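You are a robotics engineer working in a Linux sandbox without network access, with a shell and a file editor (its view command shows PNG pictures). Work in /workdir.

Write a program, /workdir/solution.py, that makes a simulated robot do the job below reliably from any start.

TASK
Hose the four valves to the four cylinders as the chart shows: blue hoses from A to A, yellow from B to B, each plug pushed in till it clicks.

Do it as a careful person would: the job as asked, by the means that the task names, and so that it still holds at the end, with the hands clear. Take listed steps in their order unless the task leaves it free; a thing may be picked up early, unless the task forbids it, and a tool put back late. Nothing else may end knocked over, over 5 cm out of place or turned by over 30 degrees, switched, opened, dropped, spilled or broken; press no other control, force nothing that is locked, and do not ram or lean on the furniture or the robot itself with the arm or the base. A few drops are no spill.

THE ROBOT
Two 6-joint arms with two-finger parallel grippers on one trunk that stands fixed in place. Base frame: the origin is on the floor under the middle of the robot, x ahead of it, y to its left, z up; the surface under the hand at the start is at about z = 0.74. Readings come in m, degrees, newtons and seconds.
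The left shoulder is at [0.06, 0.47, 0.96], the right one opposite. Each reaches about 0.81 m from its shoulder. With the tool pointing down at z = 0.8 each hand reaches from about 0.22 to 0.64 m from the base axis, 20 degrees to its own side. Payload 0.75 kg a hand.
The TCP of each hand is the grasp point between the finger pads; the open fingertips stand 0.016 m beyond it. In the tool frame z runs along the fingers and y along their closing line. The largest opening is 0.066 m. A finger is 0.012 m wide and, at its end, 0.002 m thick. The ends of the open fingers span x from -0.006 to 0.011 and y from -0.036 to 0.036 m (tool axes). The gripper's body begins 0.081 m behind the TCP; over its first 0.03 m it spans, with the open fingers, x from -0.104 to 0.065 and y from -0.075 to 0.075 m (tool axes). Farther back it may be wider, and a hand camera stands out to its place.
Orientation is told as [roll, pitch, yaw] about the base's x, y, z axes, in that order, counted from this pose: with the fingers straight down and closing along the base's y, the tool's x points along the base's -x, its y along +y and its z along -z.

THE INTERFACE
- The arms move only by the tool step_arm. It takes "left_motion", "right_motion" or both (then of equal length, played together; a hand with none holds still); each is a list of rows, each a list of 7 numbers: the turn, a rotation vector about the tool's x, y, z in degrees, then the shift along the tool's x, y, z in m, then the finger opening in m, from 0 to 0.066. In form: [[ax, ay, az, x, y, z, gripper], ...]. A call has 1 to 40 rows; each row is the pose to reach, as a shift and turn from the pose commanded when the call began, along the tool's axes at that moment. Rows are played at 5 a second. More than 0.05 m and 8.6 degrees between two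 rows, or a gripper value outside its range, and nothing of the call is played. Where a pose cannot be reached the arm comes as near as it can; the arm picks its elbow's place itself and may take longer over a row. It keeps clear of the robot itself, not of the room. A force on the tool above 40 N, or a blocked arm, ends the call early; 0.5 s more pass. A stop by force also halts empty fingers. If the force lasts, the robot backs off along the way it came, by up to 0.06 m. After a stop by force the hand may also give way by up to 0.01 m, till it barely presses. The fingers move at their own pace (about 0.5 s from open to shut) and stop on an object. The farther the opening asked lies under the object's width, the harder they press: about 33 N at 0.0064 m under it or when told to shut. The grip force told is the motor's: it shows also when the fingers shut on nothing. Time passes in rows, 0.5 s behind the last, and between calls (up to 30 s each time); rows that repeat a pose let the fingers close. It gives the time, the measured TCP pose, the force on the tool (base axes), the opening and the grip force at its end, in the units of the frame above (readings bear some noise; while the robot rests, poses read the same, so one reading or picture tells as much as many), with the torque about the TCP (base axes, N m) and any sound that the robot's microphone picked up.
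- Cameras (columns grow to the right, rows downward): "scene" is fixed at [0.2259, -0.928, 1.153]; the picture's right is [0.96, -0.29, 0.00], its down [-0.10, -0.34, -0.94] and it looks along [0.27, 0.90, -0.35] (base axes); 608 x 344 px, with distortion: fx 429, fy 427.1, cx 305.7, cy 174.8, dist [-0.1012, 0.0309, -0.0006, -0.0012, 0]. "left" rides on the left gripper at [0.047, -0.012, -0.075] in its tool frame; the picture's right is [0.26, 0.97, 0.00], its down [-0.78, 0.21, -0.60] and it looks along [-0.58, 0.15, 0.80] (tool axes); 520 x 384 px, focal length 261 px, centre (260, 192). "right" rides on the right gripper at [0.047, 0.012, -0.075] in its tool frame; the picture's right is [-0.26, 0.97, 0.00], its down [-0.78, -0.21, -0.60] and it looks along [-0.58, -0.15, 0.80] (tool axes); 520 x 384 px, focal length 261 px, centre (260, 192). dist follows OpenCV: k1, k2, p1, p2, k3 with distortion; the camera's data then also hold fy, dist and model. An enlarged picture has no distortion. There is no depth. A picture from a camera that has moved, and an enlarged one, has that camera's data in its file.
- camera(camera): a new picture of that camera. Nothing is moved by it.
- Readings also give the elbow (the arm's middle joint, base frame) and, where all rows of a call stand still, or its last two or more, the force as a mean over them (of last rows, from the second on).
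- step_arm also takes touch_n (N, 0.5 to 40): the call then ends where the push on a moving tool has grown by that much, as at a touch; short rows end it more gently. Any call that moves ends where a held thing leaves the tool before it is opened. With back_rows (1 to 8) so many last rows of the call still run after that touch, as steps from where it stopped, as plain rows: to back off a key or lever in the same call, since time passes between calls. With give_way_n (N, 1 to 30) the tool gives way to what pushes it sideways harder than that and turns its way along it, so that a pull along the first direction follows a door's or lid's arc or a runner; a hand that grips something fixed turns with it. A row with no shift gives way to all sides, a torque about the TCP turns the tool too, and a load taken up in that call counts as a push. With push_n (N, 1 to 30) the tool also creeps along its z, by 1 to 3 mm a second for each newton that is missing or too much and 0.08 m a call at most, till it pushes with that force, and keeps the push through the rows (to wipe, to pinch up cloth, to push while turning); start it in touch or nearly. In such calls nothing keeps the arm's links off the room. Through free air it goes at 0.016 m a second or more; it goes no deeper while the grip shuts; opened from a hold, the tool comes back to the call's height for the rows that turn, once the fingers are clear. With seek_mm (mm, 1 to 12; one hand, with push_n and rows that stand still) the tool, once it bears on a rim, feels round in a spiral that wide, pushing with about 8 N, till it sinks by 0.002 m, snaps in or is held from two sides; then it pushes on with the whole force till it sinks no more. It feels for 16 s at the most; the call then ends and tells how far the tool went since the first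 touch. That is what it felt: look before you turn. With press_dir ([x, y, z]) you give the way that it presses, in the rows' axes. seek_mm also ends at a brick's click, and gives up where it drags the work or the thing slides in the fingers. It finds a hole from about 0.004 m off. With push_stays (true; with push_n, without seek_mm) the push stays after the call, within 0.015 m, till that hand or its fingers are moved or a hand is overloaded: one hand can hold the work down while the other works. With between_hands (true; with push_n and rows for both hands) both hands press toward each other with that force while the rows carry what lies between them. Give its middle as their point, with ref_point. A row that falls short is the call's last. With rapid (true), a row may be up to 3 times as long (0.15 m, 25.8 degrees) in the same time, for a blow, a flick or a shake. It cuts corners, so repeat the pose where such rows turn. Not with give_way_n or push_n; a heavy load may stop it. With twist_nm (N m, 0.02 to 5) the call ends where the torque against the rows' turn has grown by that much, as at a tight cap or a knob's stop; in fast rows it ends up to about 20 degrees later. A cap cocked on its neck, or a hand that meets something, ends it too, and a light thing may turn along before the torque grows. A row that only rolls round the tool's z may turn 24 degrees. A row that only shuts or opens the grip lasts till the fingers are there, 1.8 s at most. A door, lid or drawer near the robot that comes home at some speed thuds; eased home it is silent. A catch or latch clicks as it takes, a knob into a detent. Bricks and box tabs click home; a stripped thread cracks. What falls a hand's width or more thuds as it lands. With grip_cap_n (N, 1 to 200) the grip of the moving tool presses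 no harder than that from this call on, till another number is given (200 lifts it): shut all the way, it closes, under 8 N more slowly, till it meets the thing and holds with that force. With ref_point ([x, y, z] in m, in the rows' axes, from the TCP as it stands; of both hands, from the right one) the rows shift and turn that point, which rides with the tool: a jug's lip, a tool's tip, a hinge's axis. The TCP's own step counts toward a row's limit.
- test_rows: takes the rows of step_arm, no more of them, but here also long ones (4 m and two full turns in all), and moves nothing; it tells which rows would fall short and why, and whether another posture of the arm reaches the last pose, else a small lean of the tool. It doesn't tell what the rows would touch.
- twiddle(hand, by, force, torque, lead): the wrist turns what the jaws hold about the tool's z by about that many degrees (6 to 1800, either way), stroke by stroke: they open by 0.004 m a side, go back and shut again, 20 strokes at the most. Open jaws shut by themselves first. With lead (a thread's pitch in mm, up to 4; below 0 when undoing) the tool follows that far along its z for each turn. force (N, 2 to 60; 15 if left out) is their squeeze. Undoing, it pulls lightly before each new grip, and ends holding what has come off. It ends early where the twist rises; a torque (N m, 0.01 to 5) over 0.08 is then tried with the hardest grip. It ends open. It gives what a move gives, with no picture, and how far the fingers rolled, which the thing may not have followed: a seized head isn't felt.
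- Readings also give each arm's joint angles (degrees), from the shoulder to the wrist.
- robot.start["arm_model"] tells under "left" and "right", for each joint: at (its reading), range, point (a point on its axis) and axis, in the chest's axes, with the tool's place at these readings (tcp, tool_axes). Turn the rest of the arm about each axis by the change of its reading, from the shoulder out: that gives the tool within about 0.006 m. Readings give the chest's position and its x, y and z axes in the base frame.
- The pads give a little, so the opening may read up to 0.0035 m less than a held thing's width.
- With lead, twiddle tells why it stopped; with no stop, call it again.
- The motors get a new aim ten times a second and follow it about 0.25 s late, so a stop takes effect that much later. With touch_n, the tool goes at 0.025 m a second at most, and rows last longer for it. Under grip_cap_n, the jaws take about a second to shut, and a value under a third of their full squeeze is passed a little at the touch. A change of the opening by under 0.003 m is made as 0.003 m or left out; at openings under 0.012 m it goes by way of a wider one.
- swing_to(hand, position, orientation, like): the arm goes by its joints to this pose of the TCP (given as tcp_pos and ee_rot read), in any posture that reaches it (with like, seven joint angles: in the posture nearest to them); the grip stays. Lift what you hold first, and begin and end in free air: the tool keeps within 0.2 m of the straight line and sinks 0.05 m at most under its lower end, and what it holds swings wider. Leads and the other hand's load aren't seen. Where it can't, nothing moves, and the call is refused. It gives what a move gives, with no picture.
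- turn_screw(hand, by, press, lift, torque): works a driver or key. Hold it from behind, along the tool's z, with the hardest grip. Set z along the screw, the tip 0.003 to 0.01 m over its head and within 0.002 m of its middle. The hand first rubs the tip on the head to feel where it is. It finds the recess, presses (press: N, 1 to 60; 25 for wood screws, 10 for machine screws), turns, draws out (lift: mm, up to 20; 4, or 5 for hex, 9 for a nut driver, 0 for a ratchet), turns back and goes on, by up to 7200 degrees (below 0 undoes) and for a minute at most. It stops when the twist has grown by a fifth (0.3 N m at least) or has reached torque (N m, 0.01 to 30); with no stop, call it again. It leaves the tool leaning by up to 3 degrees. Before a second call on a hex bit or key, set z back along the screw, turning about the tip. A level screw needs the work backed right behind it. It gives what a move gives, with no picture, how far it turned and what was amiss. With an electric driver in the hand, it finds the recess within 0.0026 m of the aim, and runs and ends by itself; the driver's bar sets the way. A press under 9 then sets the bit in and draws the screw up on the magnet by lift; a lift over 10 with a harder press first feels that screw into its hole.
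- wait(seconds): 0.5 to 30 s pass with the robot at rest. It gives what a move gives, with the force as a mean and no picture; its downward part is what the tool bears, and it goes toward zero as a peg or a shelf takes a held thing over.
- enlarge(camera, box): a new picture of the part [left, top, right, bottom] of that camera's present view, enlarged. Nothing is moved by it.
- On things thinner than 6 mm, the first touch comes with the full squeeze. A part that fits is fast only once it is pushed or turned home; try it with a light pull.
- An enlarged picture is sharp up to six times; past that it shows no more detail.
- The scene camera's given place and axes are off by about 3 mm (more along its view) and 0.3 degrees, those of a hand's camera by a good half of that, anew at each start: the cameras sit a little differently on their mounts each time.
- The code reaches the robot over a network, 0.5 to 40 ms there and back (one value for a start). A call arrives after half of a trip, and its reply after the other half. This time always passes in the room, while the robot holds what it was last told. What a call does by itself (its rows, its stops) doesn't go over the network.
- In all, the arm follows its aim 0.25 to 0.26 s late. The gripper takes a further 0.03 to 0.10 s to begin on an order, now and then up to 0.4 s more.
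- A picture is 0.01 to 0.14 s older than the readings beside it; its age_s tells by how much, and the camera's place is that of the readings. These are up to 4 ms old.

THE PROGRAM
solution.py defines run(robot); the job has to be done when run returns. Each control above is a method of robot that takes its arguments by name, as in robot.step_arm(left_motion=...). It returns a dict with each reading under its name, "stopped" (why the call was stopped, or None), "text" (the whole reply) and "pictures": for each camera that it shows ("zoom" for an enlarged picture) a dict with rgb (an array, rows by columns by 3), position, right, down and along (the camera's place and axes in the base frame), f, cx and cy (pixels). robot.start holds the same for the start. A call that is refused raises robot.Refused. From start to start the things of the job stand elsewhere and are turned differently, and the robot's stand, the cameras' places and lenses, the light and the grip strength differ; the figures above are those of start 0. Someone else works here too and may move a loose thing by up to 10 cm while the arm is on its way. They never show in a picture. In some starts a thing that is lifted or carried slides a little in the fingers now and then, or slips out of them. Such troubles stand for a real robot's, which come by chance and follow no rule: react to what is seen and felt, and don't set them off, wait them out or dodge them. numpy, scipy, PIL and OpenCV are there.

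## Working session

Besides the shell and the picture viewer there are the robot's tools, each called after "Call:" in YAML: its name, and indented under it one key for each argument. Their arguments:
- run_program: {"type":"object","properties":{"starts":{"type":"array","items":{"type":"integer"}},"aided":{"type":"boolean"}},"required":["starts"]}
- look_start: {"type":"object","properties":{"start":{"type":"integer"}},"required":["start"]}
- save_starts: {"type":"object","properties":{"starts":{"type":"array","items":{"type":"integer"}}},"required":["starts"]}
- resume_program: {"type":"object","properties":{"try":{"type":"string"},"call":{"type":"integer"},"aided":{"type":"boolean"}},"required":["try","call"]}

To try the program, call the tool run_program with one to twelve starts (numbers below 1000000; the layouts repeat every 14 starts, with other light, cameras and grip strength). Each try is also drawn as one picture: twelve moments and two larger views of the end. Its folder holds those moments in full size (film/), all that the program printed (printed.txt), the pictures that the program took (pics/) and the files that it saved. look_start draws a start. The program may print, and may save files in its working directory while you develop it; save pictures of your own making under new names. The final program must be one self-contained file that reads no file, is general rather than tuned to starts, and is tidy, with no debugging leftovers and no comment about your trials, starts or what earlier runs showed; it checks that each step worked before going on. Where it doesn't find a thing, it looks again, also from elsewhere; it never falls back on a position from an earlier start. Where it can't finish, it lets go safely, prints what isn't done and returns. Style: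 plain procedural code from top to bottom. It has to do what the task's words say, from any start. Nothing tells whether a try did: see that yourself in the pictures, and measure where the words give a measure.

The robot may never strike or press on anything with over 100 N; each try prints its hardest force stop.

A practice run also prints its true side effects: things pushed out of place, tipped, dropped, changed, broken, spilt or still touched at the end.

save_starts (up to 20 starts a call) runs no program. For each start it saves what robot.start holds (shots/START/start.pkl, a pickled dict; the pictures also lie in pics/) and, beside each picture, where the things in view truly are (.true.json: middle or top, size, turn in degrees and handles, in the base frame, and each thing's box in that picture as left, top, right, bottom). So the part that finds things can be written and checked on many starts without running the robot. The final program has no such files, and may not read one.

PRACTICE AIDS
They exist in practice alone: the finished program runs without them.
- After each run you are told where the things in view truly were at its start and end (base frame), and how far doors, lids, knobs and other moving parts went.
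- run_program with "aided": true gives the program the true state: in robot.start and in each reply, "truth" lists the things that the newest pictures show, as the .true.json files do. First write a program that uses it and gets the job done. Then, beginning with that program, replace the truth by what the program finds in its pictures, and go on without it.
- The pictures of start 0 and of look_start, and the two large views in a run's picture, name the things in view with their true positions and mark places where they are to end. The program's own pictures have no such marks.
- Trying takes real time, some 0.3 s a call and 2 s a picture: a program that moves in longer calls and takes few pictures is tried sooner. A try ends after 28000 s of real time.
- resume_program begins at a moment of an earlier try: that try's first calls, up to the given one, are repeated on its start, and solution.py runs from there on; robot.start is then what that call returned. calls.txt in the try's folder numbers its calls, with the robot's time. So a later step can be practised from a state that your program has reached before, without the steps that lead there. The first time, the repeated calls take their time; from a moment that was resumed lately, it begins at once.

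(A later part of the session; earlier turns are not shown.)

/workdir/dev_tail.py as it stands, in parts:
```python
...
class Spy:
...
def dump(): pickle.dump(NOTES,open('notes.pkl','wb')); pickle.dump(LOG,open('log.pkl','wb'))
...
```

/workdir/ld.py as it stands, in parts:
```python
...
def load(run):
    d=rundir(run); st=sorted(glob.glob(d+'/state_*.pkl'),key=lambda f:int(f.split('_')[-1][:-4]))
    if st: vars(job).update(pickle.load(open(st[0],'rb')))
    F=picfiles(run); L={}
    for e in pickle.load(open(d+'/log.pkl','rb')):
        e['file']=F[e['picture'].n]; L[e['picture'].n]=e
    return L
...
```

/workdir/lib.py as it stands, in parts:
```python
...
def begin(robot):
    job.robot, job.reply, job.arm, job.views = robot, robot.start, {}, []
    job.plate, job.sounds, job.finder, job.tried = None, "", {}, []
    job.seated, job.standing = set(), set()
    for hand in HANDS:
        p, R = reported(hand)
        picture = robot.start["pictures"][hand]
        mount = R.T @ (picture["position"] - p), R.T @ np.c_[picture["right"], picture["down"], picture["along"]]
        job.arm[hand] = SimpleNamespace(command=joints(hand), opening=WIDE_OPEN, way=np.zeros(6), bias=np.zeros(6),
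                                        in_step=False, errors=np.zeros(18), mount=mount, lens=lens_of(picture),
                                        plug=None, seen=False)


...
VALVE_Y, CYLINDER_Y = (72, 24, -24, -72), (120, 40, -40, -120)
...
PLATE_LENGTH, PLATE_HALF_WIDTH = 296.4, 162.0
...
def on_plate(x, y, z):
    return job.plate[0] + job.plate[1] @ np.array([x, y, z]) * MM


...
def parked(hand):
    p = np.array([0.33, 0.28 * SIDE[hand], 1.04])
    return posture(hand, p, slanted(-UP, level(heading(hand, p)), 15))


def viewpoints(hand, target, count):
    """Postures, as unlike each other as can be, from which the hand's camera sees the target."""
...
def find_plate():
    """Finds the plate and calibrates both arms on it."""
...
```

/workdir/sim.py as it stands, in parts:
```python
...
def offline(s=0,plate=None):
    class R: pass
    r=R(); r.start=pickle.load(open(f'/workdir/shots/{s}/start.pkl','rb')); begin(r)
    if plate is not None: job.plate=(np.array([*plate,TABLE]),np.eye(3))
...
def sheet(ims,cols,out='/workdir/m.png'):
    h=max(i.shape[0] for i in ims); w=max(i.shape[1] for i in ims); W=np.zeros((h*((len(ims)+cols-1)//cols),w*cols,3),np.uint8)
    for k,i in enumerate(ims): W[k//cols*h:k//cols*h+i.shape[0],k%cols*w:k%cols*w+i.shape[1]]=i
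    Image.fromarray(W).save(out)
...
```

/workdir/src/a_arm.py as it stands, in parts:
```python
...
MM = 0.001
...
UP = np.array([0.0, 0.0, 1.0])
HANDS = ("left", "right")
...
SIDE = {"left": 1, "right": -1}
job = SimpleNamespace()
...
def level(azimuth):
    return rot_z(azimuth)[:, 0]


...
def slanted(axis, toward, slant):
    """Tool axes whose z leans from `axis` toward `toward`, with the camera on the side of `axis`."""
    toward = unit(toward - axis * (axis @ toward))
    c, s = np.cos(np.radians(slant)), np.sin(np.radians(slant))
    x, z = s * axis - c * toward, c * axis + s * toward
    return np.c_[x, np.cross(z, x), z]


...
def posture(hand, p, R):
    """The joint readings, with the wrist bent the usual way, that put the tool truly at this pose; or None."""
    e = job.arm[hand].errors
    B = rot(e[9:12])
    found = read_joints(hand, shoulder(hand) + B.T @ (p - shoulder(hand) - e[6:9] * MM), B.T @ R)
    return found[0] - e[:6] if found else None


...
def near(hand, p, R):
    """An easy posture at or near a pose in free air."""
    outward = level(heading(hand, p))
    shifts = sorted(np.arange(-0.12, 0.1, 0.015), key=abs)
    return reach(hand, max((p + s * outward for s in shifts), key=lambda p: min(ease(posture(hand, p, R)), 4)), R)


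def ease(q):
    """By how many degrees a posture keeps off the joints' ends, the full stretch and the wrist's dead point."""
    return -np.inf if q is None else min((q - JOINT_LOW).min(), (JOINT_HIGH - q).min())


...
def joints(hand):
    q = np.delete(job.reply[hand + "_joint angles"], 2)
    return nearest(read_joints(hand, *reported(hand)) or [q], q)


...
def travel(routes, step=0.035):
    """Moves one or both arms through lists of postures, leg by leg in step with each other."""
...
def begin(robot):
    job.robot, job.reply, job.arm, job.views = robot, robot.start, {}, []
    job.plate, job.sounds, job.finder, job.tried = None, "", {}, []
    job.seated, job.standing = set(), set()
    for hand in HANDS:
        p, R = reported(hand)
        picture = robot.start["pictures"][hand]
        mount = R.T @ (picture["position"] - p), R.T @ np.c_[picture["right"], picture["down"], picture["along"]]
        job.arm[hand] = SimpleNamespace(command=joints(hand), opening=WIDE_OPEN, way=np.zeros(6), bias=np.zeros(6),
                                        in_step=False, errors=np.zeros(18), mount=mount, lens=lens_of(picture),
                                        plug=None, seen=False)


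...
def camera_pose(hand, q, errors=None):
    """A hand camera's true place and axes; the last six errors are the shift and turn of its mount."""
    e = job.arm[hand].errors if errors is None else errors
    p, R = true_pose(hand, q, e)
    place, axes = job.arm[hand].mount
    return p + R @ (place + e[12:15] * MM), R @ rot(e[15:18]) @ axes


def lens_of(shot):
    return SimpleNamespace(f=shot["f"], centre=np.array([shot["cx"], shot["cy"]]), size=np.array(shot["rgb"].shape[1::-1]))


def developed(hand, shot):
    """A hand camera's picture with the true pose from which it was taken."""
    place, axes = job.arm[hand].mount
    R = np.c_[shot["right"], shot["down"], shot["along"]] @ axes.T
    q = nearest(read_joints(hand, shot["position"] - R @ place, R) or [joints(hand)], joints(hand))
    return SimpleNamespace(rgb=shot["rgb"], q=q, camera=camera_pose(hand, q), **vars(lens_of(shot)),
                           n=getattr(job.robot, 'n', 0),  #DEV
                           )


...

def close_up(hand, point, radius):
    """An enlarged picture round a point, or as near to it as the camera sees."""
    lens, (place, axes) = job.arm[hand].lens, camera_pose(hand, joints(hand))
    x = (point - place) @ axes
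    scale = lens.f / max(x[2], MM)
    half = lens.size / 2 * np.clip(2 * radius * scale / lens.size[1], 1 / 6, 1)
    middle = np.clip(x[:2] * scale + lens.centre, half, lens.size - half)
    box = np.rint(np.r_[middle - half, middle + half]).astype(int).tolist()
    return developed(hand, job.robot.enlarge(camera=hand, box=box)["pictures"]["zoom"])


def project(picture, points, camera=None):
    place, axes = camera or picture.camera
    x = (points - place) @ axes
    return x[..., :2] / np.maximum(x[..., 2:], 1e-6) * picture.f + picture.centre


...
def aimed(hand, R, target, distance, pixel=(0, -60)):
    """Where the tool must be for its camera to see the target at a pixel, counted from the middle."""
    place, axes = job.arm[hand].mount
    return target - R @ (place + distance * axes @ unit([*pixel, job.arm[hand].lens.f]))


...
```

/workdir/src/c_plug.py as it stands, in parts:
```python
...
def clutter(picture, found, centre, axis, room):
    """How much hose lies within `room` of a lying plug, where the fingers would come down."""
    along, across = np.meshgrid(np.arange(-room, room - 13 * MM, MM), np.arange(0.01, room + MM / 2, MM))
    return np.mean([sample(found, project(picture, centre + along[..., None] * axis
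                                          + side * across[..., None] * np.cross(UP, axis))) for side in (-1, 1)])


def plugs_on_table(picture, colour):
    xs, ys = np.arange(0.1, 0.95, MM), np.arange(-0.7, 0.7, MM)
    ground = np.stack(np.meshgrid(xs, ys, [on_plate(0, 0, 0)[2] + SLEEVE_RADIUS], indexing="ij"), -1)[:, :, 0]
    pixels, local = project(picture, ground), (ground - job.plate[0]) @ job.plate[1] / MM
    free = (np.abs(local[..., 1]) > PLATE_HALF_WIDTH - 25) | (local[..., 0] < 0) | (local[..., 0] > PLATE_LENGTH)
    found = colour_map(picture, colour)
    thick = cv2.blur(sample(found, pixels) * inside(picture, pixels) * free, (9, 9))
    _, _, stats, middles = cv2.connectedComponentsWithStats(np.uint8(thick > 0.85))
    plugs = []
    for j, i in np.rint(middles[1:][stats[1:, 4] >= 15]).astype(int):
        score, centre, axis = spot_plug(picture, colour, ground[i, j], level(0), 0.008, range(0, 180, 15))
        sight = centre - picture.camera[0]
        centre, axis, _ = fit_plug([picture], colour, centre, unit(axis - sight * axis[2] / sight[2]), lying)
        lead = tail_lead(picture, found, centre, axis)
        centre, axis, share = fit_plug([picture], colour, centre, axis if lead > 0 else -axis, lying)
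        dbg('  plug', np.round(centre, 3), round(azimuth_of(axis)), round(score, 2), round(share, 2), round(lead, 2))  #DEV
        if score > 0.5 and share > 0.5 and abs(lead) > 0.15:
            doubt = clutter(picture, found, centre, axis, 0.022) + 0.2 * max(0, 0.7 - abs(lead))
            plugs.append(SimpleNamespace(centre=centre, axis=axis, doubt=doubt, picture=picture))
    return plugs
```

Call:
resume_program:
  try: "022_start61"
  call: 398

```text
start 61: the program ran to its end; ended at 751 s after 62 calls; force stops 0; side effects: none; picture: runs/027_start61/film.png
truly, at the start (base frame, m): blue air hose middle [0.41, 0.31, 0.743]; blue hose plug middle [0.343, 0.233, 0.746], turned -20.0 degrees; blue hose plug middle [0.382, 0.212, 0.746], turned -18.0 degrees; blue air hose middle [0.491, 0.363, 0.745]; blue hose plug middle [0.444, 0.262, 0.746], turned 164.0 degrees; blue hose plug middle [0.489, 0.274, 0.746], turned 159.0 degrees; blue air hose middle [0.555, 0.33, 0.744]; blue hose plug middle [0.536, 0.237, 0.746], turned 4.0 degrees; blue hose plug middle [0.58, 0.224, 0.746], turned 4.0 degrees; blue air hose middle [0.705, 0.319, 0.743]; blue hose plug middle [0.658, 0.229, 0.746], turned -9.0 degrees; blue hose plug middle [0.7, 0.217, 0.746], turned -1.0 degrees; yellow air hose middle [0.401, -0.337, 0.744]; yellow hose plug middle [0.342, -0.249, 0.746], turned 23.0 degrees; yellow hose plug middle [0.384, -0.242, 0.746], turned 24.0 degrees; yellow air hose middle [0.458, -0.308, 0.745]
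truly, at the end (base frame, m): blue air hose middle [0.495, -0.085, 0.815]; blue hose plug middle [0.522, -0.04, 0.806], turned 115.0 degrees; blue hose plug middle [0.448, -0.072, 0.805], turned 80.0 degrees; blue air hose middle [0.505, 0.077, 0.813]; blue hose plug middle [0.522, 0.12, 0.806], turned 159.0 degrees; blue hose plug middle [0.448, 0.024, 0.805], turned 95.0 degrees; blue air hose middle [0.507, 0.077, 0.814]; blue hose plug middle [0.448, 0.072, 0.805], turned 109.0 degrees; blue hose plug middle [0.522, 0.04, 0.806], turned 92.0 degrees; blue air hose middle [0.522, -0.039, 0.839]; blue hose plug middle [0.448, -0.024, 0.805], turned 177.0 degrees; blue hose plug middle [0.522, -0.12, 0.806], turned 48.0 degrees; yellow air hose middle [0.509, 0.091, 0.877]; yellow hose plug middle [0.6, 0.04, 0.806], turned 134.0 degrees; yellow hose plug middle [0.402, 0.072, 0.805], turned 52.0 degrees; yellow air hose middle [0.503, 0.082, 0.883]
seated 16 [] 0
```

```bash
cd /workdir && cp runs/022_start61/state_398.pkl runs/027_start61/; grep -E "pick|lay|hangs|  plug|closed" runs/027_start61/dev.log | cut -c1-150; python3 ld.py 4 0.75 027_start61:survey,pick; cp -r src src_027
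```

```text
400 652.9   plug [ 0.418 -0.246  0.747] 20 0.43 0.65 -0.46
400 652.9   plug [ 0.447 -0.225  0.747] 25 0.35 0.44 -0.01
400 652.9   plug [ 0.46  -0.196  0.747] 54 0.79 0.91 -1.0
400 652.9   plug [ 0.476 -0.217  0.747] 24 0.82 1.0 -1.0
402 658.5 pick right (-1, 90, 0, 0) 0.86 0.82 [0.2 0.3 0.4] [0.9361 0.3451 0.0682]
405 663.0 closed right 0.0116 ('slant -94', array([-13.3,   0. ,   9. ]))
406 664.6 lay out [ 0.5395 -0.2176  0.7561] -9.764699824064891
412 674.8   plug [ 0.466 -0.23   0.747] -154 0.39 0.32 0.1
412 674.8   plug [ 0.492 -0.183  0.747] 61 0.74 0.93 -1.0
412 674.8   plug [ 0.537 -0.216  0.747] 11 0.83 0.99 -1.0
414 678.4 pick right (1, 48, 0, 0) 0.8 0.66 [ 0.1  0.9 -0.4] [ 0.4859  0.8734 -0.0329]
417 682.9 closed right 0.0114 ('slant 46', array([-0.1,  0. , -0.1]))
424 695.8 hangs [-5. -9.  2.] [ 3. -2.]
429 701.6 closed left 0.0109 ('slant 48', array([2.2, 0. , 0.6]))
```

View /workdir/m.png

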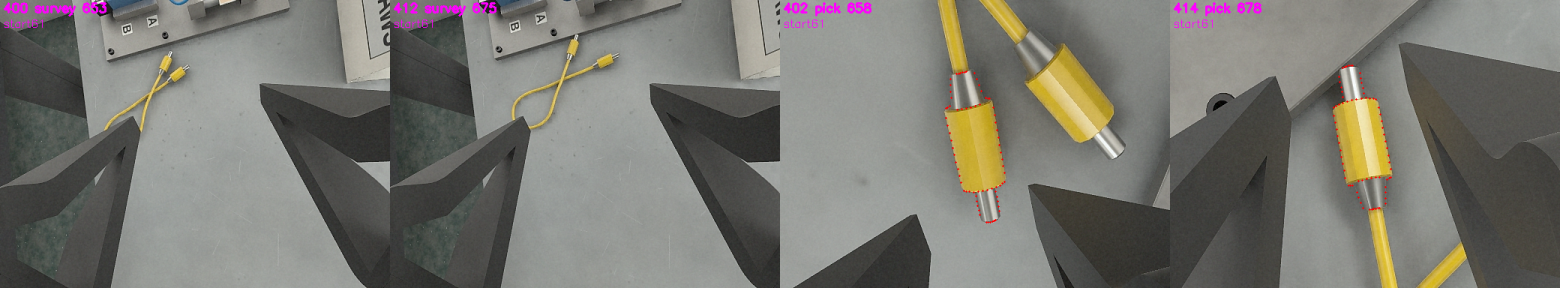

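```bash
cd /workdir && ls shots | sort -n | tr '\n' ' '; python3 - <<'EOF'
from sim import *
import glob
ims=[]
for s in (0,1,3,4,5,9,12,2,8):
    P=pickle.load(open(f'shots/{s}/start.pkl','rb'))['pictures']['scene']; im=P['rgb'].copy(); cv2.putText(im,str(s),(4,18),0,0.6,(255,0,255),2); ims.append(im)
sheet(ims,3)
print({k:v for k,v in P.items() if k!='rgb'})
import json
for t in json.load(open(glob.glob('shots/0/pics/*scene*.true.json')[0]))['things'] if False else []: pass
print(open(glob.glob('shots/0/**/*scene*.true.json',recursive=True)[0]).read()[:10])
J=json.load(open(glob.glob('shots/0/**/*scene*.true.json',recursive=True)[0])); J=J if isinstance(J,list) else list(J.values())[0]
print([t for t in J if 'chart' in str(t).lower()])
EOF
```

```text
0 1 2 3 4 5 6 7 8 9 10 11 12 13 {'position': array([ 0.0061, -0.7822,  1.2665]), 'right': array([ 0.871 , -0.4913,  0.    ]), 'down': array([-0.2362, -0.4188, -0.8768]), 'along': array([ 0.4308,  0.7637, -0.4808]), 'f': 368.0, 'cx': 305.7, 'cy': 174.8, 'fy': 366.4, 'dist': array([-0.1012,  0.0309, -0.0006, -0.0012,  0.    ]), 'model': 'radial', 'age_s': 0.116}
{"time_s":Traceback (most recent call last):
  File "<stdin>", line 12, in <module>
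TypeError: 'float' object is not iterable
```

View /workdir/m.png

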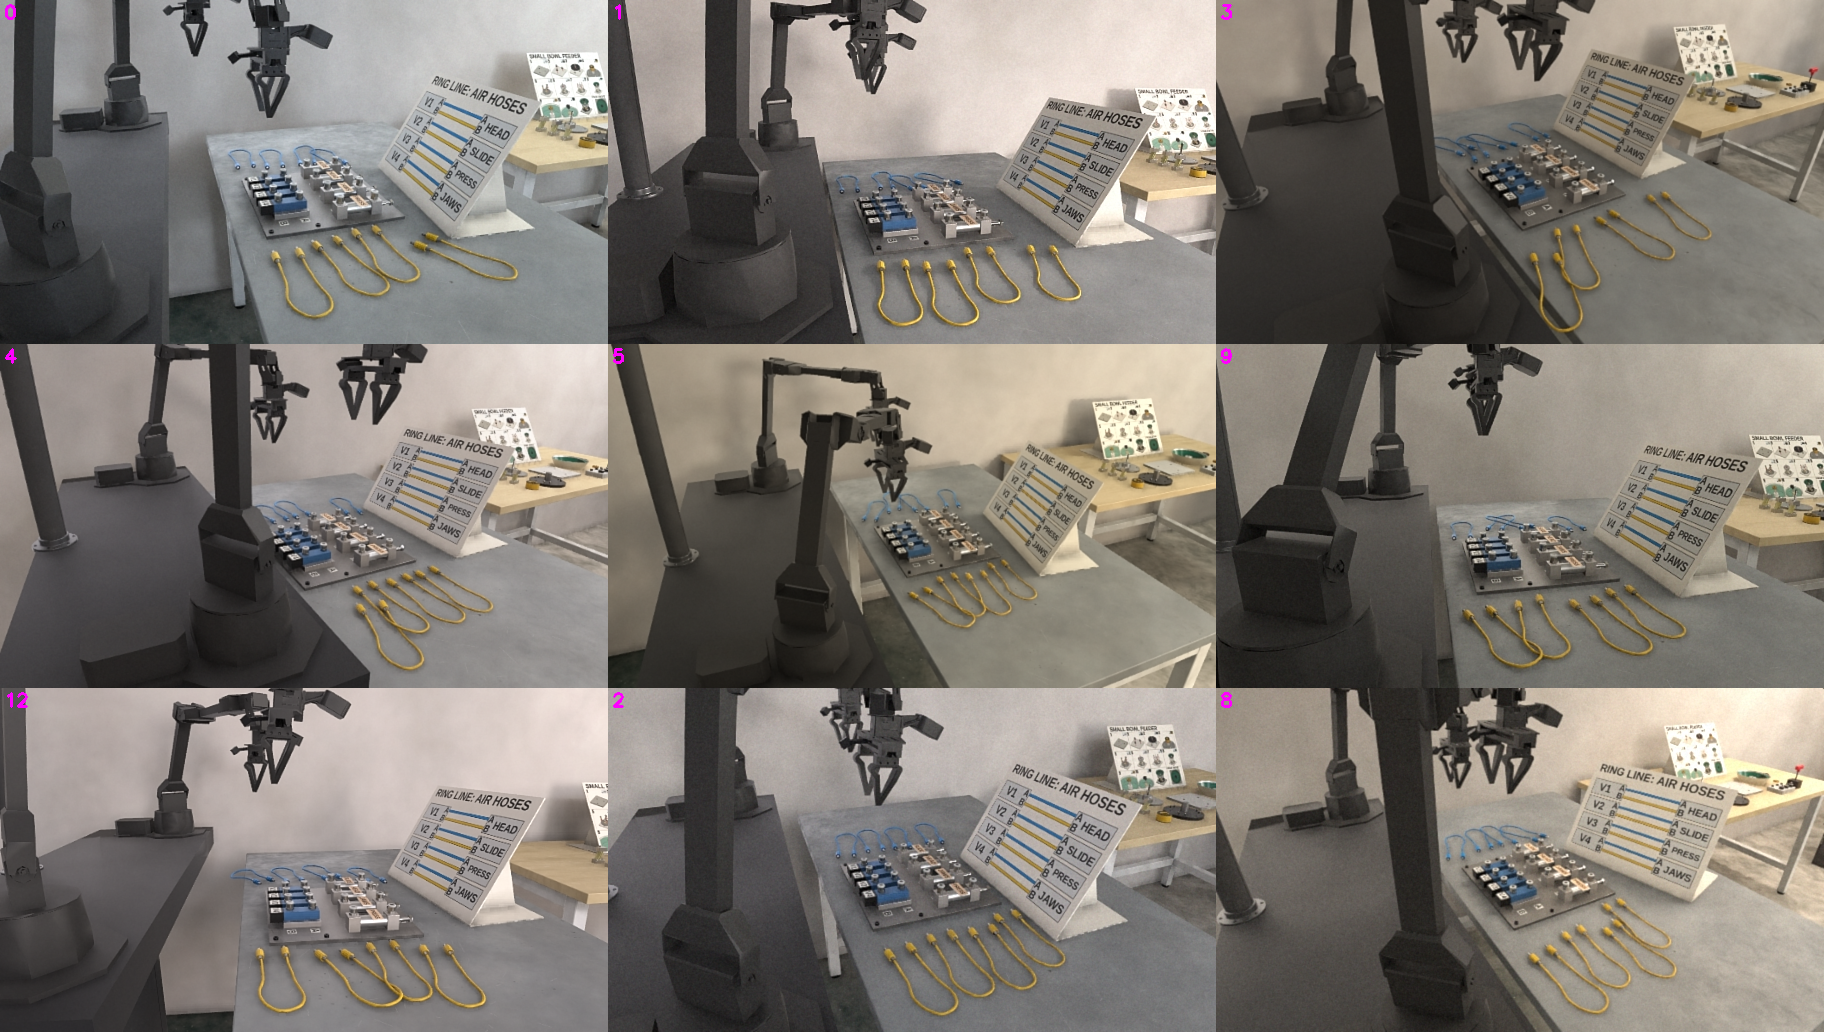

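```bash
cd /workdir && python3 - <<'EOF'
s=open('src/c_plug.py').read()
s=s.replace('''            doubt = clutter(picture, found, centre, axis, 0.022) + 0.2 * max(0, 0.7 - abs(lead))
''','''            by_plate = abs(local[i, j, 1]) < PLATE_HALF_WIDTH + 18 and 0 < local[i, j, 0] < PLATE_LENGTH
            doubt = clutter(picture, found, centre, axis, 0.022) + 0.2 * max(0, 0.7 - abs(lead)) + 0.1 * by_plate
''')
open('src/c_plug.py','w').write(s)
s=open('src/a_arm.py').read()
a=s.index('def close_up('); b=s.index('def project(')
s=s[:a]+'''def enlarged(camera, lens, place, axes, point, radius):
    """An enlarged shot round a point, or as near to it as the camera sees."""
    x = (point - place) @ axes
    scale = lens.f / max(x[2], MM)
    half = lens.size / 2 * np.clip(2 * radius * scale / lens.size[1], 1 / 6, 1)
    middle = np.clip(x[:2] * scale + lens.centre, half, lens.size - half)
    box = np.rint(np.r_[middle - half, middle + half]).astype(int).tolist()
    return job.robot.enlarge(camera=camera, box=box)["pictures"]["zoom"]


def close_up(hand, point, radius):
    return developed(hand, enlarged(hand, job.arm[hand].lens, *camera_pose(hand, joints(hand)), point, radius))


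def scene_close_up(point, radius):
    whole = job.robot.start["pictures"]["scene"]
    shot = enlarged("scene", lens_of(whole), *view_of(whole), point, radius)
    return SimpleNamespace(rgb=shot["rgb"], camera=view_of(shot), **vars(lens_of(shot)))


'''+s[b:]
s=s.replace('''def developed(hand, shot):''','''def view_of(shot):
    return np.array(shot["position"]), np.c_[shot["right"], shot["down"], shot["along"]]


def developed(hand, shot):''')
s=s.replace('''    R = np.c_[shot["right"], shot["down"], shot["along"]] @ axes.T''','''    R = view_of(shot)[1] @ axes.T''')
s=s.replace('''R.T @ np.c_[picture["right"], picture["down"], picture["along"]]''','''R.T @ view_of(picture)[1]''')
open('src/a_arm.py','w').write(s)
EOF
cat > tail_c.py <<'EOF'
def run(robot):
    begin(Spy(robot)); find_plate(); D={'plate':job.plate}
    chart=on_plate(430,0,120)
    D['scene']=scene_close_up(chart,0.24)
    for hand in HANDS:
        R=slanted(-UP,level(-35*SIDE[hand]),25)
        p=aimed(hand,R,chart,0.56,(0,30)); print(hand,p.round(2),round(ease(posture(hand,p,R))))
        travel({hand:[near(hand,p,R)]}); D[hand]=close_up(hand,chart,0.22)
        for kind,x,ys in (('cylinder',210.6,CYLINDER_Y),('valve',18.5,VALVE_Y)):
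            for k,y in enumerate(ys):
                if y*SIDE[hand]>0:
                    v=viewpoints(hand,on_plate(x,y,35.8),1)
                    if not v: print('no view',kind,k); continue
                    travel({hand:v}); D[kind,k]=close_up(hand,on_plate(x,y,35.8),0.035)
        travel({hand:[parked(hand)]})
    pickle.dump(D,open('chart.pkl','wb'))
EOF
./mk.sh tail_c.py
```

```text
(no output)
```

Call:
run_program:
  starts: [0,1,3,5,8,12,23,32]

```text
start 0: the program ran to its end; ended at 77 s after 55 calls; force stops 0; side effects: none; picture: runs/028_start0/film.png
truly, at the start (base frame, m): blue air hose middle [0.386, 0.311, 0.743]; blue hose plug middle [0.362, 0.211, 0.746], turned 5.0 degrees; blue hose plug middle [0.406, 0.211, 0.746], turned 13.0 degrees; blue air hose middle [0.473, 0.282, 0.743]; blue hose plug middle [0.441, 0.186, 0.746], turned 0.0 degrees; blue hose plug middle [0.484, 0.181, 0.746], turned 8.0 degrees; blue air hose middle [0.578, 0.277, 0.744]; blue hose plug middle [0.536, 0.183, 0.746], turned 169.0 degrees; blue hose plug middle [0.577, 0.176, 0.746], turned 167.0 degrees; blue air hose middle [0.631, 0.24, 0.744]; blue hose plug middle [0.62, 0.135, 0.746], turned 4.0 degrees; blue hose plug middle [0.66, 0.147, 0.746], turned 0.0 degrees; yellow air hose middle [0.381, -0.386, 0.743]; yellow hose plug middle [0.357, -0.287, 0.746], turned 5.0 degrees; yellow hose plug middle [0.401, -0.286, 0.746], turned 178.0 degrees; yellow air hose middle [0.477, -0.366, 0.743]
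truly, at the end (base frame, m): blue air hose middle [0.386, 0.311, 0.743]; blue hose plug middle [0.362, 0.211, 0.746], turned 5.0 degrees; blue hose plug middle [0.406, 0.211, 0.746], turned 13.0 degrees; blue air hose middle [0.473, 0.282, 0.743]; blue hose plug middle [0.441, 0.186, 0.746], turned 0.0 degrees; blue hose plug middle [0.484, 0.181, 0.746], turned 8.0 degrees; blue air hose middle [0.578, 0.277, 0.744]; blue hose plug middle [0.577, 0.176, 0.746], turned 167.0 degrees; blue air hose middle [0.631, 0.24, 0.744]; blue hose plug middle [0.62, 0.135, 0.746], turned 4.0 degrees; blue hose plug middle [0.66, 0.147, 0.746], turned 0.0 degrees; yellow air hose middle [0.381, -0.386, 0.743]; yellow hose plug middle [0.357, -0.287, 0.746], turned 5.0 degrees; yellow hose plug middle [0.401, -0.286, 0.746], turned 178.0 degrees; yellow air hose middle [0.477, -0.366, 0.743]; yellow hose plug middle [0.439, -0.271, 0.746], turned 13.0 degrees
left [0.38 0.12 1.03] 47
right [ 0.38 -0.24  1.03] 41

start 1: the program ran to its end; ended at 76 s after 55 calls; force stops 0; side effects: none; picture: runs/028_start1/film.png
truly, at the start (base frame, m): blue air hose middle [0.262, 0.3, 0.743]; blue hose plug middle [0.236, 0.202, 0.746], turned 4.0 degrees; blue hose plug middle [0.279, 0.2, 0.746], turned 11.0 degrees; blue air hose middle [0.372, 0.301, 0.745]; blue hose plug middle [0.346, 0.204, 0.746], turned 174.0 degrees; blue hose plug middle [0.382, 0.2, 0.746], turned 177.0 degrees; blue air hose middle [0.43, 0.269, 0.744]; blue hose plug middle [0.432, 0.171, 0.746], turned 16.0 degrees; blue hose plug middle [0.468, 0.172, 0.746], turned 13.0 degrees; blue air hose middle [0.525, 0.277, 0.743]; blue hose plug middle [0.545, 0.176, 0.746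], turned 24.0 degrees; blue hose plug middle [0.584, 0.196, 0.746], turned 25.0 degrees; yellow air hose middle [0.269, -0.368, 0.743]; yellow hose plug middle [0.26, -0.267, 0.746], turned -3.0 degrees; yellow hose plug middle [0.304, -0.272, 0.746], turned 170.0 degrees; yellow air hose middle [0.348, -0.391, 0.743]
truly, at the end (base frame, m): blue air hose middle [0.262, 0.3, 0.743]; blue hose plug middle [0.236, 0.202, 0.746], turned 4.0 degrees; blue hose plug middle [0.279, 0.2, 0.746], turned 11.0 degrees; blue air hose middle [0.372, 0.301, 0.745]; blue hose plug middle [0.346, 0.204, 0.746], turned 174.0 degrees; blue hose plug middle [0.382, 0.2, 0.746], turned 177.0 degrees; blue air hose middle [0.43, 0.269, 0.744]; blue hose plug middle [0.432, 0.171, 0.746], turned 16.0 degrees; blue hose plug middle [0.468, 0.172, 0.746], turned 13.0 degrees; blue air hose middle [0.525, 0.277, 0.743]; blue hose plug middle [0.545, 0.176, 0.746], turned 24.0 degrees; blue hose plug middle [0.584, 0.196, 0.746], turned 25.0 degrees; yellow air hose middle [0.269, -0.368, 0.743]; yellow hose plug middle [0.26, -0.267, 0.746], turned -3.0 degrees; yellow hose plug middle [0.304, -0.272, 0.746], turned 170.0 degrees; yellow air hose middle [0.348, -0.391, 0.743]
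left [0.28 0.13 1.03] 46
right [ 0.28 -0.23  1.03] 43

start 3: the program ran to its end; ended at 77 s after 55 calls; force stops 0; side effects: none; picture: runs/028_start3/film.png
truly, at the start (base frame, m): blue air hose middle [0.31, 0.26, 0.744]; blue hose plug middle [0.327, 0.159, 0.746], turned -159.0 degrees; blue hose plug middle [0.374, 0.179, 0.747], turned -77.0 degrees; blue air hose middle [0.376, 0.206, 0.744]; blue hose plug middle [0.349, 0.1, 0.746], turned 175.0 degrees; blue hose plug middle [0.393, 0.113, 0.746], turned -5.0 degrees; blue air hose middle [0.436, 0.227, 0.744]; blue hose plug middle [0.459, 0.137, 0.747], turned 4.0 degrees; blue hose plug middle [0.501, 0.139, 0.746], turned 28.0 degrees; blue air hose middle [0.594, 0.244, 0.743]; blue hose plug middle [0.584, 0.142, 0.746], turned 14.0 degrees; blue hose plug middle [0.628, 0.148, 0.746], turned 22.0 degrees; yellow air hose middle [0.268, -0.458, 0.743]; yellow hose plug middle [0.281, -0.353, 0.746], turned -18.0 degrees; yellow hose plug middle [0.321, -0.375, 0.747], turned -18.0 degrees; yellow air hose middle [0.348, -0.405, 0.744]
truly, at the end (base frame, m): blue air hose middle [0.31, 0.26, 0.744]; blue hose plug middle [0.327, 0.159, 0.746], turned -159.0 degrees; blue hose plug middle [0.374, 0.179, 0.747], turned -77.0 degrees; blue air hose middle [0.376, 0.206, 0.744]; blue hose plug middle [0.349, 0.1, 0.746], turned 175.0 degrees; blue hose plug middle [0.393, 0.113, 0.746], turned -5.0 degrees; blue air hose middle [0.436, 0.227, 0.744]; blue hose plug middle [0.459, 0.137, 0.747], turned 4.0 degrees; blue hose plug middle [0.501, 0.139, 0.746], turned 28.0 degrees; blue air hose middle [0.594, 0.244, 0.743]; blue hose plug middle [0.584, 0.142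, 0.746], turned 14.0 degrees; blue hose plug middle [0.628, 0.148, 0.746], turned 22.0 degrees; yellow air hose middle [0.268, -0.458, 0.743]; yellow hose plug middle [0.281, -0.353, 0.746], turned -18.0 degrees; yellow hose plug middle [0.321, -0.375, 0.747], turned -18.0 degrees; yellow air hose middle [0.348, -0.405, 0.744]
left [0.34 0.09 1.03] 46
right [ 0.34 -0.27  1.03] 45

start 5: the program ran to its end; ended at 73 s after 55 calls; force stops 0; side effects: none; picture: runs/028_start5/film.png
truly, at the start (base frame, m): blue air hose middle [0.41, 0.31, 0.743]; blue hose plug middle [0.343, 0.233, 0.746], turned -20.0 degrees; blue hose plug middle [0.382, 0.212, 0.746], turned -18.0 degrees; blue air hose middle [0.491, 0.363, 0.745]; blue hose plug middle [0.444, 0.262, 0.746], turned 164.0 degrees; blue hose plug middle [0.488, 0.274, 0.746], turned 159.0 degrees; blue air hose middle [0.555, 0.33, 0.744]; blue hose plug middle [0.536, 0.237, 0.746], turned 4.0 degrees; blue hose plug middle [0.58, 0.224, 0.746], turned 4.0 degrees; blue air hose middle [0.705, 0.319, 0.743]; blue hose plug middle [0.658, 0.229, 0.746], turned -9.0 degrees; blue hose plug middle [0.7, 0.217, 0.746], turned -1.0 degrees; yellow air hose middle [0.401, -0.337, 0.744]; yellow hose plug middle [0.342, -0.249, 0.746], turned 23.0 degrees; yellow hose plug middle [0.384, -0.241, 0.746], turned 24.0 degrees; yellow air hose middle [0.458, -0.307, 0.745]
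truly, at the end (base frame, m): blue air hose middle [0.41, 0.31, 0.743]; blue hose plug middle [0.343, 0.233, 0.746], turned -20.0 degrees; blue hose plug middle [0.382, 0.212, 0.746], turned -18.0 degrees; blue air hose middle [0.491, 0.363, 0.745]; blue air hose middle [0.555, 0.33, 0.744]; blue hose plug middle [0.536, 0.237, 0.746], turned 4.0 degrees; blue air hose middle [0.705, 0.319, 0.743]; blue hose plug middle [0.7, 0.217, 0.746], turned -1.0 degrees; yellow air hose middle [0.401, -0.337, 0.744]; yellow hose plug middle [0.342, -0.249, 0.746], turned 23.0 degrees; yellow hose plug middle [0.384, -0.241, 0.746], turned 24.0 degrees; yellow air hose middle [0.458, -0.307, 0.745]; yellow hose plug middle [0.434, -0.209, 0.746], turned -178.0 degrees; yellow hose plug middle [0.477, -0.207, 0.746], turned 0.0 degrees; yellow air hose middle [0.526, -0.325, 0.743]; yellow hose plug middle [0.514, -0.223, 0.746], turned -5.0 degrees
left [0.38 0.18 1.03] 44
right [ 0.38 -0.18  1.03] 44

start 8: the program ran to its end; ended at 77 s after 55 calls; force stops 0; side effects: none; picture: runs/028_start8/film.png
truly, at the start (base frame, m): blue air hose middle [0.348, 0.274, 0.743]; blue hose plug middle [0.294, 0.188, 0.746], turned -13.0 degrees; blue hose plug middle [0.336, 0.173, 0.746], turned -5.0 degrees; blue air hose middle [0.433, 0.291, 0.743]; blue hose plug middle [0.396, 0.194, 0.746], turned 0.0 degrees; blue hose plug middle [0.439, 0.192, 0.746], turned -11.0 degrees; blue air hose middle [0.496, 0.287, 0.744]; blue hose plug middle [0.476, 0.196, 0.746], turned 2.0 degrees; blue hose plug middle [0.522, 0.18, 0.746], turned 7.0 degrees; blue air hose middle [0.573, 0.263, 0.743]; blue hose plug middle [0.591, 0.163, 0.746], turned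 27.0 degrees; blue hose plug middle [0.631, 0.18, 0.746], turned 36.0 degrees; yellow air hose middle [0.328, -0.411, 0.743]; yellow hose plug middle [0.297, -0.313, 0.746], turned 10.0 degrees; yellow hose plug middle [0.341, -0.309, 0.746], turned -177.0 degrees; yellow air hose middle [0.408, -0.387, 0.743]
truly, at the end (base frame, m): blue air hose middle [0.348, 0.274, 0.743]; blue hose plug middle [0.294, 0.188, 0.746], turned -13.0 degrees; blue hose plug middle [0.336, 0.173, 0.746], turned -5.0 degrees; blue air hose middle [0.433, 0.291, 0.743]; blue hose plug middle [0.396, 0.194, 0.746], turned 0.0 degrees; blue hose plug middle [0.439, 0.192, 0.746], turned -11.0 degrees; blue air hose middle [0.496, 0.287, 0.744]; blue hose plug middle [0.476, 0.196, 0.746], turned 2.0 degrees; blue hose plug middle [0.522, 0.18, 0.746], turned 7.0 degrees; blue air hose middle [0.573, 0.263, 0.743]; blue hose plug middle [0.591, 0.163, 0.746], turned 27.0 degrees; blue hose plug middle [0.631, 0.18, 0.746], turned 36.0 degrees; yellow air hose middle [0.328, -0.411, 0.743]; yellow hose plug middle [0.297, -0.313, 0.746], turned 10.0 degrees; yellow hose plug middle [0.341, -0.309, 0.746], turned -177.0 degrees; yellow air hose middle [0.408, -0.387, 0.743]
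left [0.33 0.13 1.03] 45
right [ 0.33 -0.23  1.03] 42

start 12: the program ran to its end; ended at 75 s after 55 calls; force stops 0; side effects: none; picture: runs/028_start12/film.png
truly, at the start (base frame, m): blue air hose middle [0.305, 0.241, 0.74]; blue hose plug middle [0.336, 0.143, 0.746], turned -148.0 degrees; blue hose plug middle [0.374, 0.166, 0.746], turned -149.0 degrees; blue air hose middle [0.421, 0.237, 0.743]; blue hose plug middle [0.419, 0.135, 0.746], turned 18.0 degrees; blue hose plug middle [0.462, 0.144, 0.746], turned 26.0 degrees; blue air hose middle [0.523, 0.257, 0.743]; blue hose plug middle [0.53, 0.155, 0.746], turned 23.0 degrees; blue hose plug middle [0.572, 0.168, 0.746], turned 30.0 degrees; blue air hose middle [0.653, 0.206, 0.743]; blue hose plug middle [0.645, 0.104, 0.746], turned 14.0 degrees; blue hose plug middle [0.688, 0.11, 0.746], turned 22.0 degrees; yellow air hose middle [0.367, -0.401, 0.743]; yellow hose plug middle [0.338, -0.302, 0.746], turned 7.0 degrees; yellow hose plug middle [0.382, -0.3, 0.746], turned -179.0 degrees; yellow air hose middle [0.496, -0.414, 0.744]
truly, at the end (base frame, m): blue air hose middle [0.305, 0.241, 0.74]; blue hose plug middle [0.336, 0.143, 0.746], turned -148.0 degrees; blue hose plug middle [0.374, 0.166, 0.746], turned -149.0 degrees; blue air hose middle [0.421, 0.237, 0.743]; blue air hose middle [0.523, 0.257, 0.743]; blue hose plug middle [0.53, 0.155, 0.746], turned 23.0 degrees; blue hose plug middle [0.572, 0.168, 0.746], turned 30.0 degrees; blue air hose middle [0.653, 0.206, 0.743]; blue hose plug middle [0.645, 0.104, 0.746], turned 14.0 degrees; blue hose plug middle [0.688, 0.11, 0.746], turned 22.0 degrees; yellow air hose middle [0.367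, -0.401, 0.743]; yellow hose plug middle [0.338, -0.302, 0.746], turned 7.0 degrees; yellow hose plug middle [0.382, -0.3, 0.746], turned -179.0 degrees; yellow air hose middle [0.496, -0.414, 0.744]; yellow hose plug middle [0.441, -0.319, 0.746], turned 21.0 degrees; yellow hose plug middle [0.488, -0.322, 0.746], turned 24.0 degrees
left [0.38 0.08 1.02] 46
right [ 0.38 -0.27  1.02] 41

start 23: the program ran to its end; ended at 74 s after 55 calls; force stops 0; side effects: none; picture: runs/028_start23/film.png
truly, at the start (base frame, m): blue air hose middle [0.269, 0.352, 0.743]; blue hose plug middle [0.24, 0.255, 0.746], turned 2.0 degrees; blue hose plug middle [0.284, 0.251, 0.746], turned 10.0 degrees; blue air hose middle [0.404, 0.406, 0.744]; blue hose plug middle [0.344, 0.323, 0.746], turned 156.0 degrees; blue hose plug middle [0.383, 0.308, 0.746], turned 160.0 degrees; blue air hose middle [0.404, 0.389, 0.747]; blue hose plug middle [0.444, 0.296, 0.747], turned 23.0 degrees; blue hose plug middle [0.475, 0.318, 0.746], turned 32.0 degrees; blue air hose middle [0.587, 0.36, 0.743]; blue hose plug middle [0.575, 0.259, 0.746], turned 12.0 degrees; blue hose plug middle [0.619, 0.263, 0.746], turned 20.0 degrees; yellow air hose middle [0.282, -0.288, 0.744]; yellow hose plug middle [0.232, -0.197, 0.746], turned 18.0 degrees; yellow hose plug middle [0.273, -0.19, 0.746], turned 18.0 degrees; yellow air hose middle [0.341, -0.272, 0.744]
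truly, at the end (base frame, m): blue air hose middle [0.269, 0.352, 0.743]; blue hose plug middle [0.24, 0.255, 0.746], turned 2.0 degrees; blue hose plug middle [0.284, 0.251, 0.746], turned 10.0 degrees; blue air hose middle [0.404, 0.406, 0.744]; blue hose plug middle [0.344, 0.323, 0.746], turned 156.0 degrees; blue hose plug middle [0.383, 0.308, 0.746], turned 160.0 degrees; blue air hose middle [0.404, 0.389, 0.747]; blue hose plug middle [0.444, 0.296, 0.747], turned 23.0 degrees; blue hose plug middle [0.475, 0.318, 0.746], turned 32.0 degrees; blue air hose middle [0.587, 0.36, 0.743]; blue hose plug middle [0.575, 0.259, 0.746], turned 12.0 degrees; blue hose plug middle [0.619, 0.263, 0.746], turned 20.0 degrees; yellow air hose middle [0.282, -0.288, 0.744]; yellow hose plug middle [0.232, -0.197, 0.746], turned 18.0 degrees; yellow hose plug middle [0.273, -0.19, 0.746], turned 18.0 degrees; yellow air hose middle [0.341, -0.272, 0.744]
left [0.28 0.23 1.03] 45
right [ 0.28 -0.13  1.03] 45

start 32: the program ran to its end; ended at 76 s after 55 calls; force stops 0; side effects: none; picture: runs/028_start32/film.png
truly, at the start (base frame, m): blue air hose middle [0.256, 0.253, 0.743]; blue hose plug middle [0.265, 0.152, 0.746], turned 24.0 degrees; blue hose plug middle [0.307, 0.165, 0.746], turned 31.0 degrees; blue air hose middle [0.359, 0.231, 0.743]; blue hose plug middle [0.342, 0.13, 0.746], turned 10.0 degrees; blue hose plug middle [0.386, 0.132, 0.746], turned 18.0 degrees; blue air hose middle [0.441, 0.239, 0.743]; blue hose plug middle [0.42, 0.139, 0.746], turned 7.0 degrees; blue hose plug middle [0.464, 0.14, 0.746], turned 15.0 degrees; blue air hose middle [0.619, 0.188, 0.743]; blue hose plug middle [0.578, 0.094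, 0.746], turned -5.0 degrees; blue hose plug middle [0.621, 0.086, 0.746], turned 3.0 degrees; yellow air hose middle [0.319, -0.477, 0.743]; yellow hose plug middle [0.319, -0.375, 0.746], turned -10.0 degrees; yellow hose plug middle [0.365, -0.384, 0.746], turned 162.0 degrees; yellow air hose middle [0.376, -0.413, 0.744]
truly, at the end (base frame, m): blue air hose middle [0.256, 0.253, 0.743]; blue hose plug middle [0.265, 0.152, 0.746], turned 24.0 degrees; blue hose plug middle [0.307, 0.165, 0.746], turned 31.0 degrees; blue air hose middle [0.359, 0.231, 0.743]; blue hose plug middle [0.342, 0.13, 0.746], turned 10.0 degrees; blue hose plug middle [0.386, 0.132, 0.746], turned 18.0 degrees; blue air hose middle [0.441, 0.239, 0.743]; blue hose plug middle [0.42, 0.139, 0.746], turned 7.0 degrees; blue hose plug middle [0.464, 0.14, 0.746], turned 15.0 degrees; blue air hose middle [0.619, 0.188, 0.743]; blue hose plug middle [0.578, 0.094, 0.746], turned -5.0 degrees; blue hose plug middle [0.621, 0.086, 0.746], turned 3.0 degrees; yellow air hose middle [0.319, -0.477, 0.743]; yellow hose plug middle [0.319, -0.375, 0.746], turned -10.0 degrees; yellow hose plug middle [0.365, -0.384, 0.746], turned 162.0 degrees; yellow air hose middle [0.376, -0.413, 0.744]
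left [0.28 0.07 1.03] 50
right [ 0.28 -0.28  1.02] 44
```

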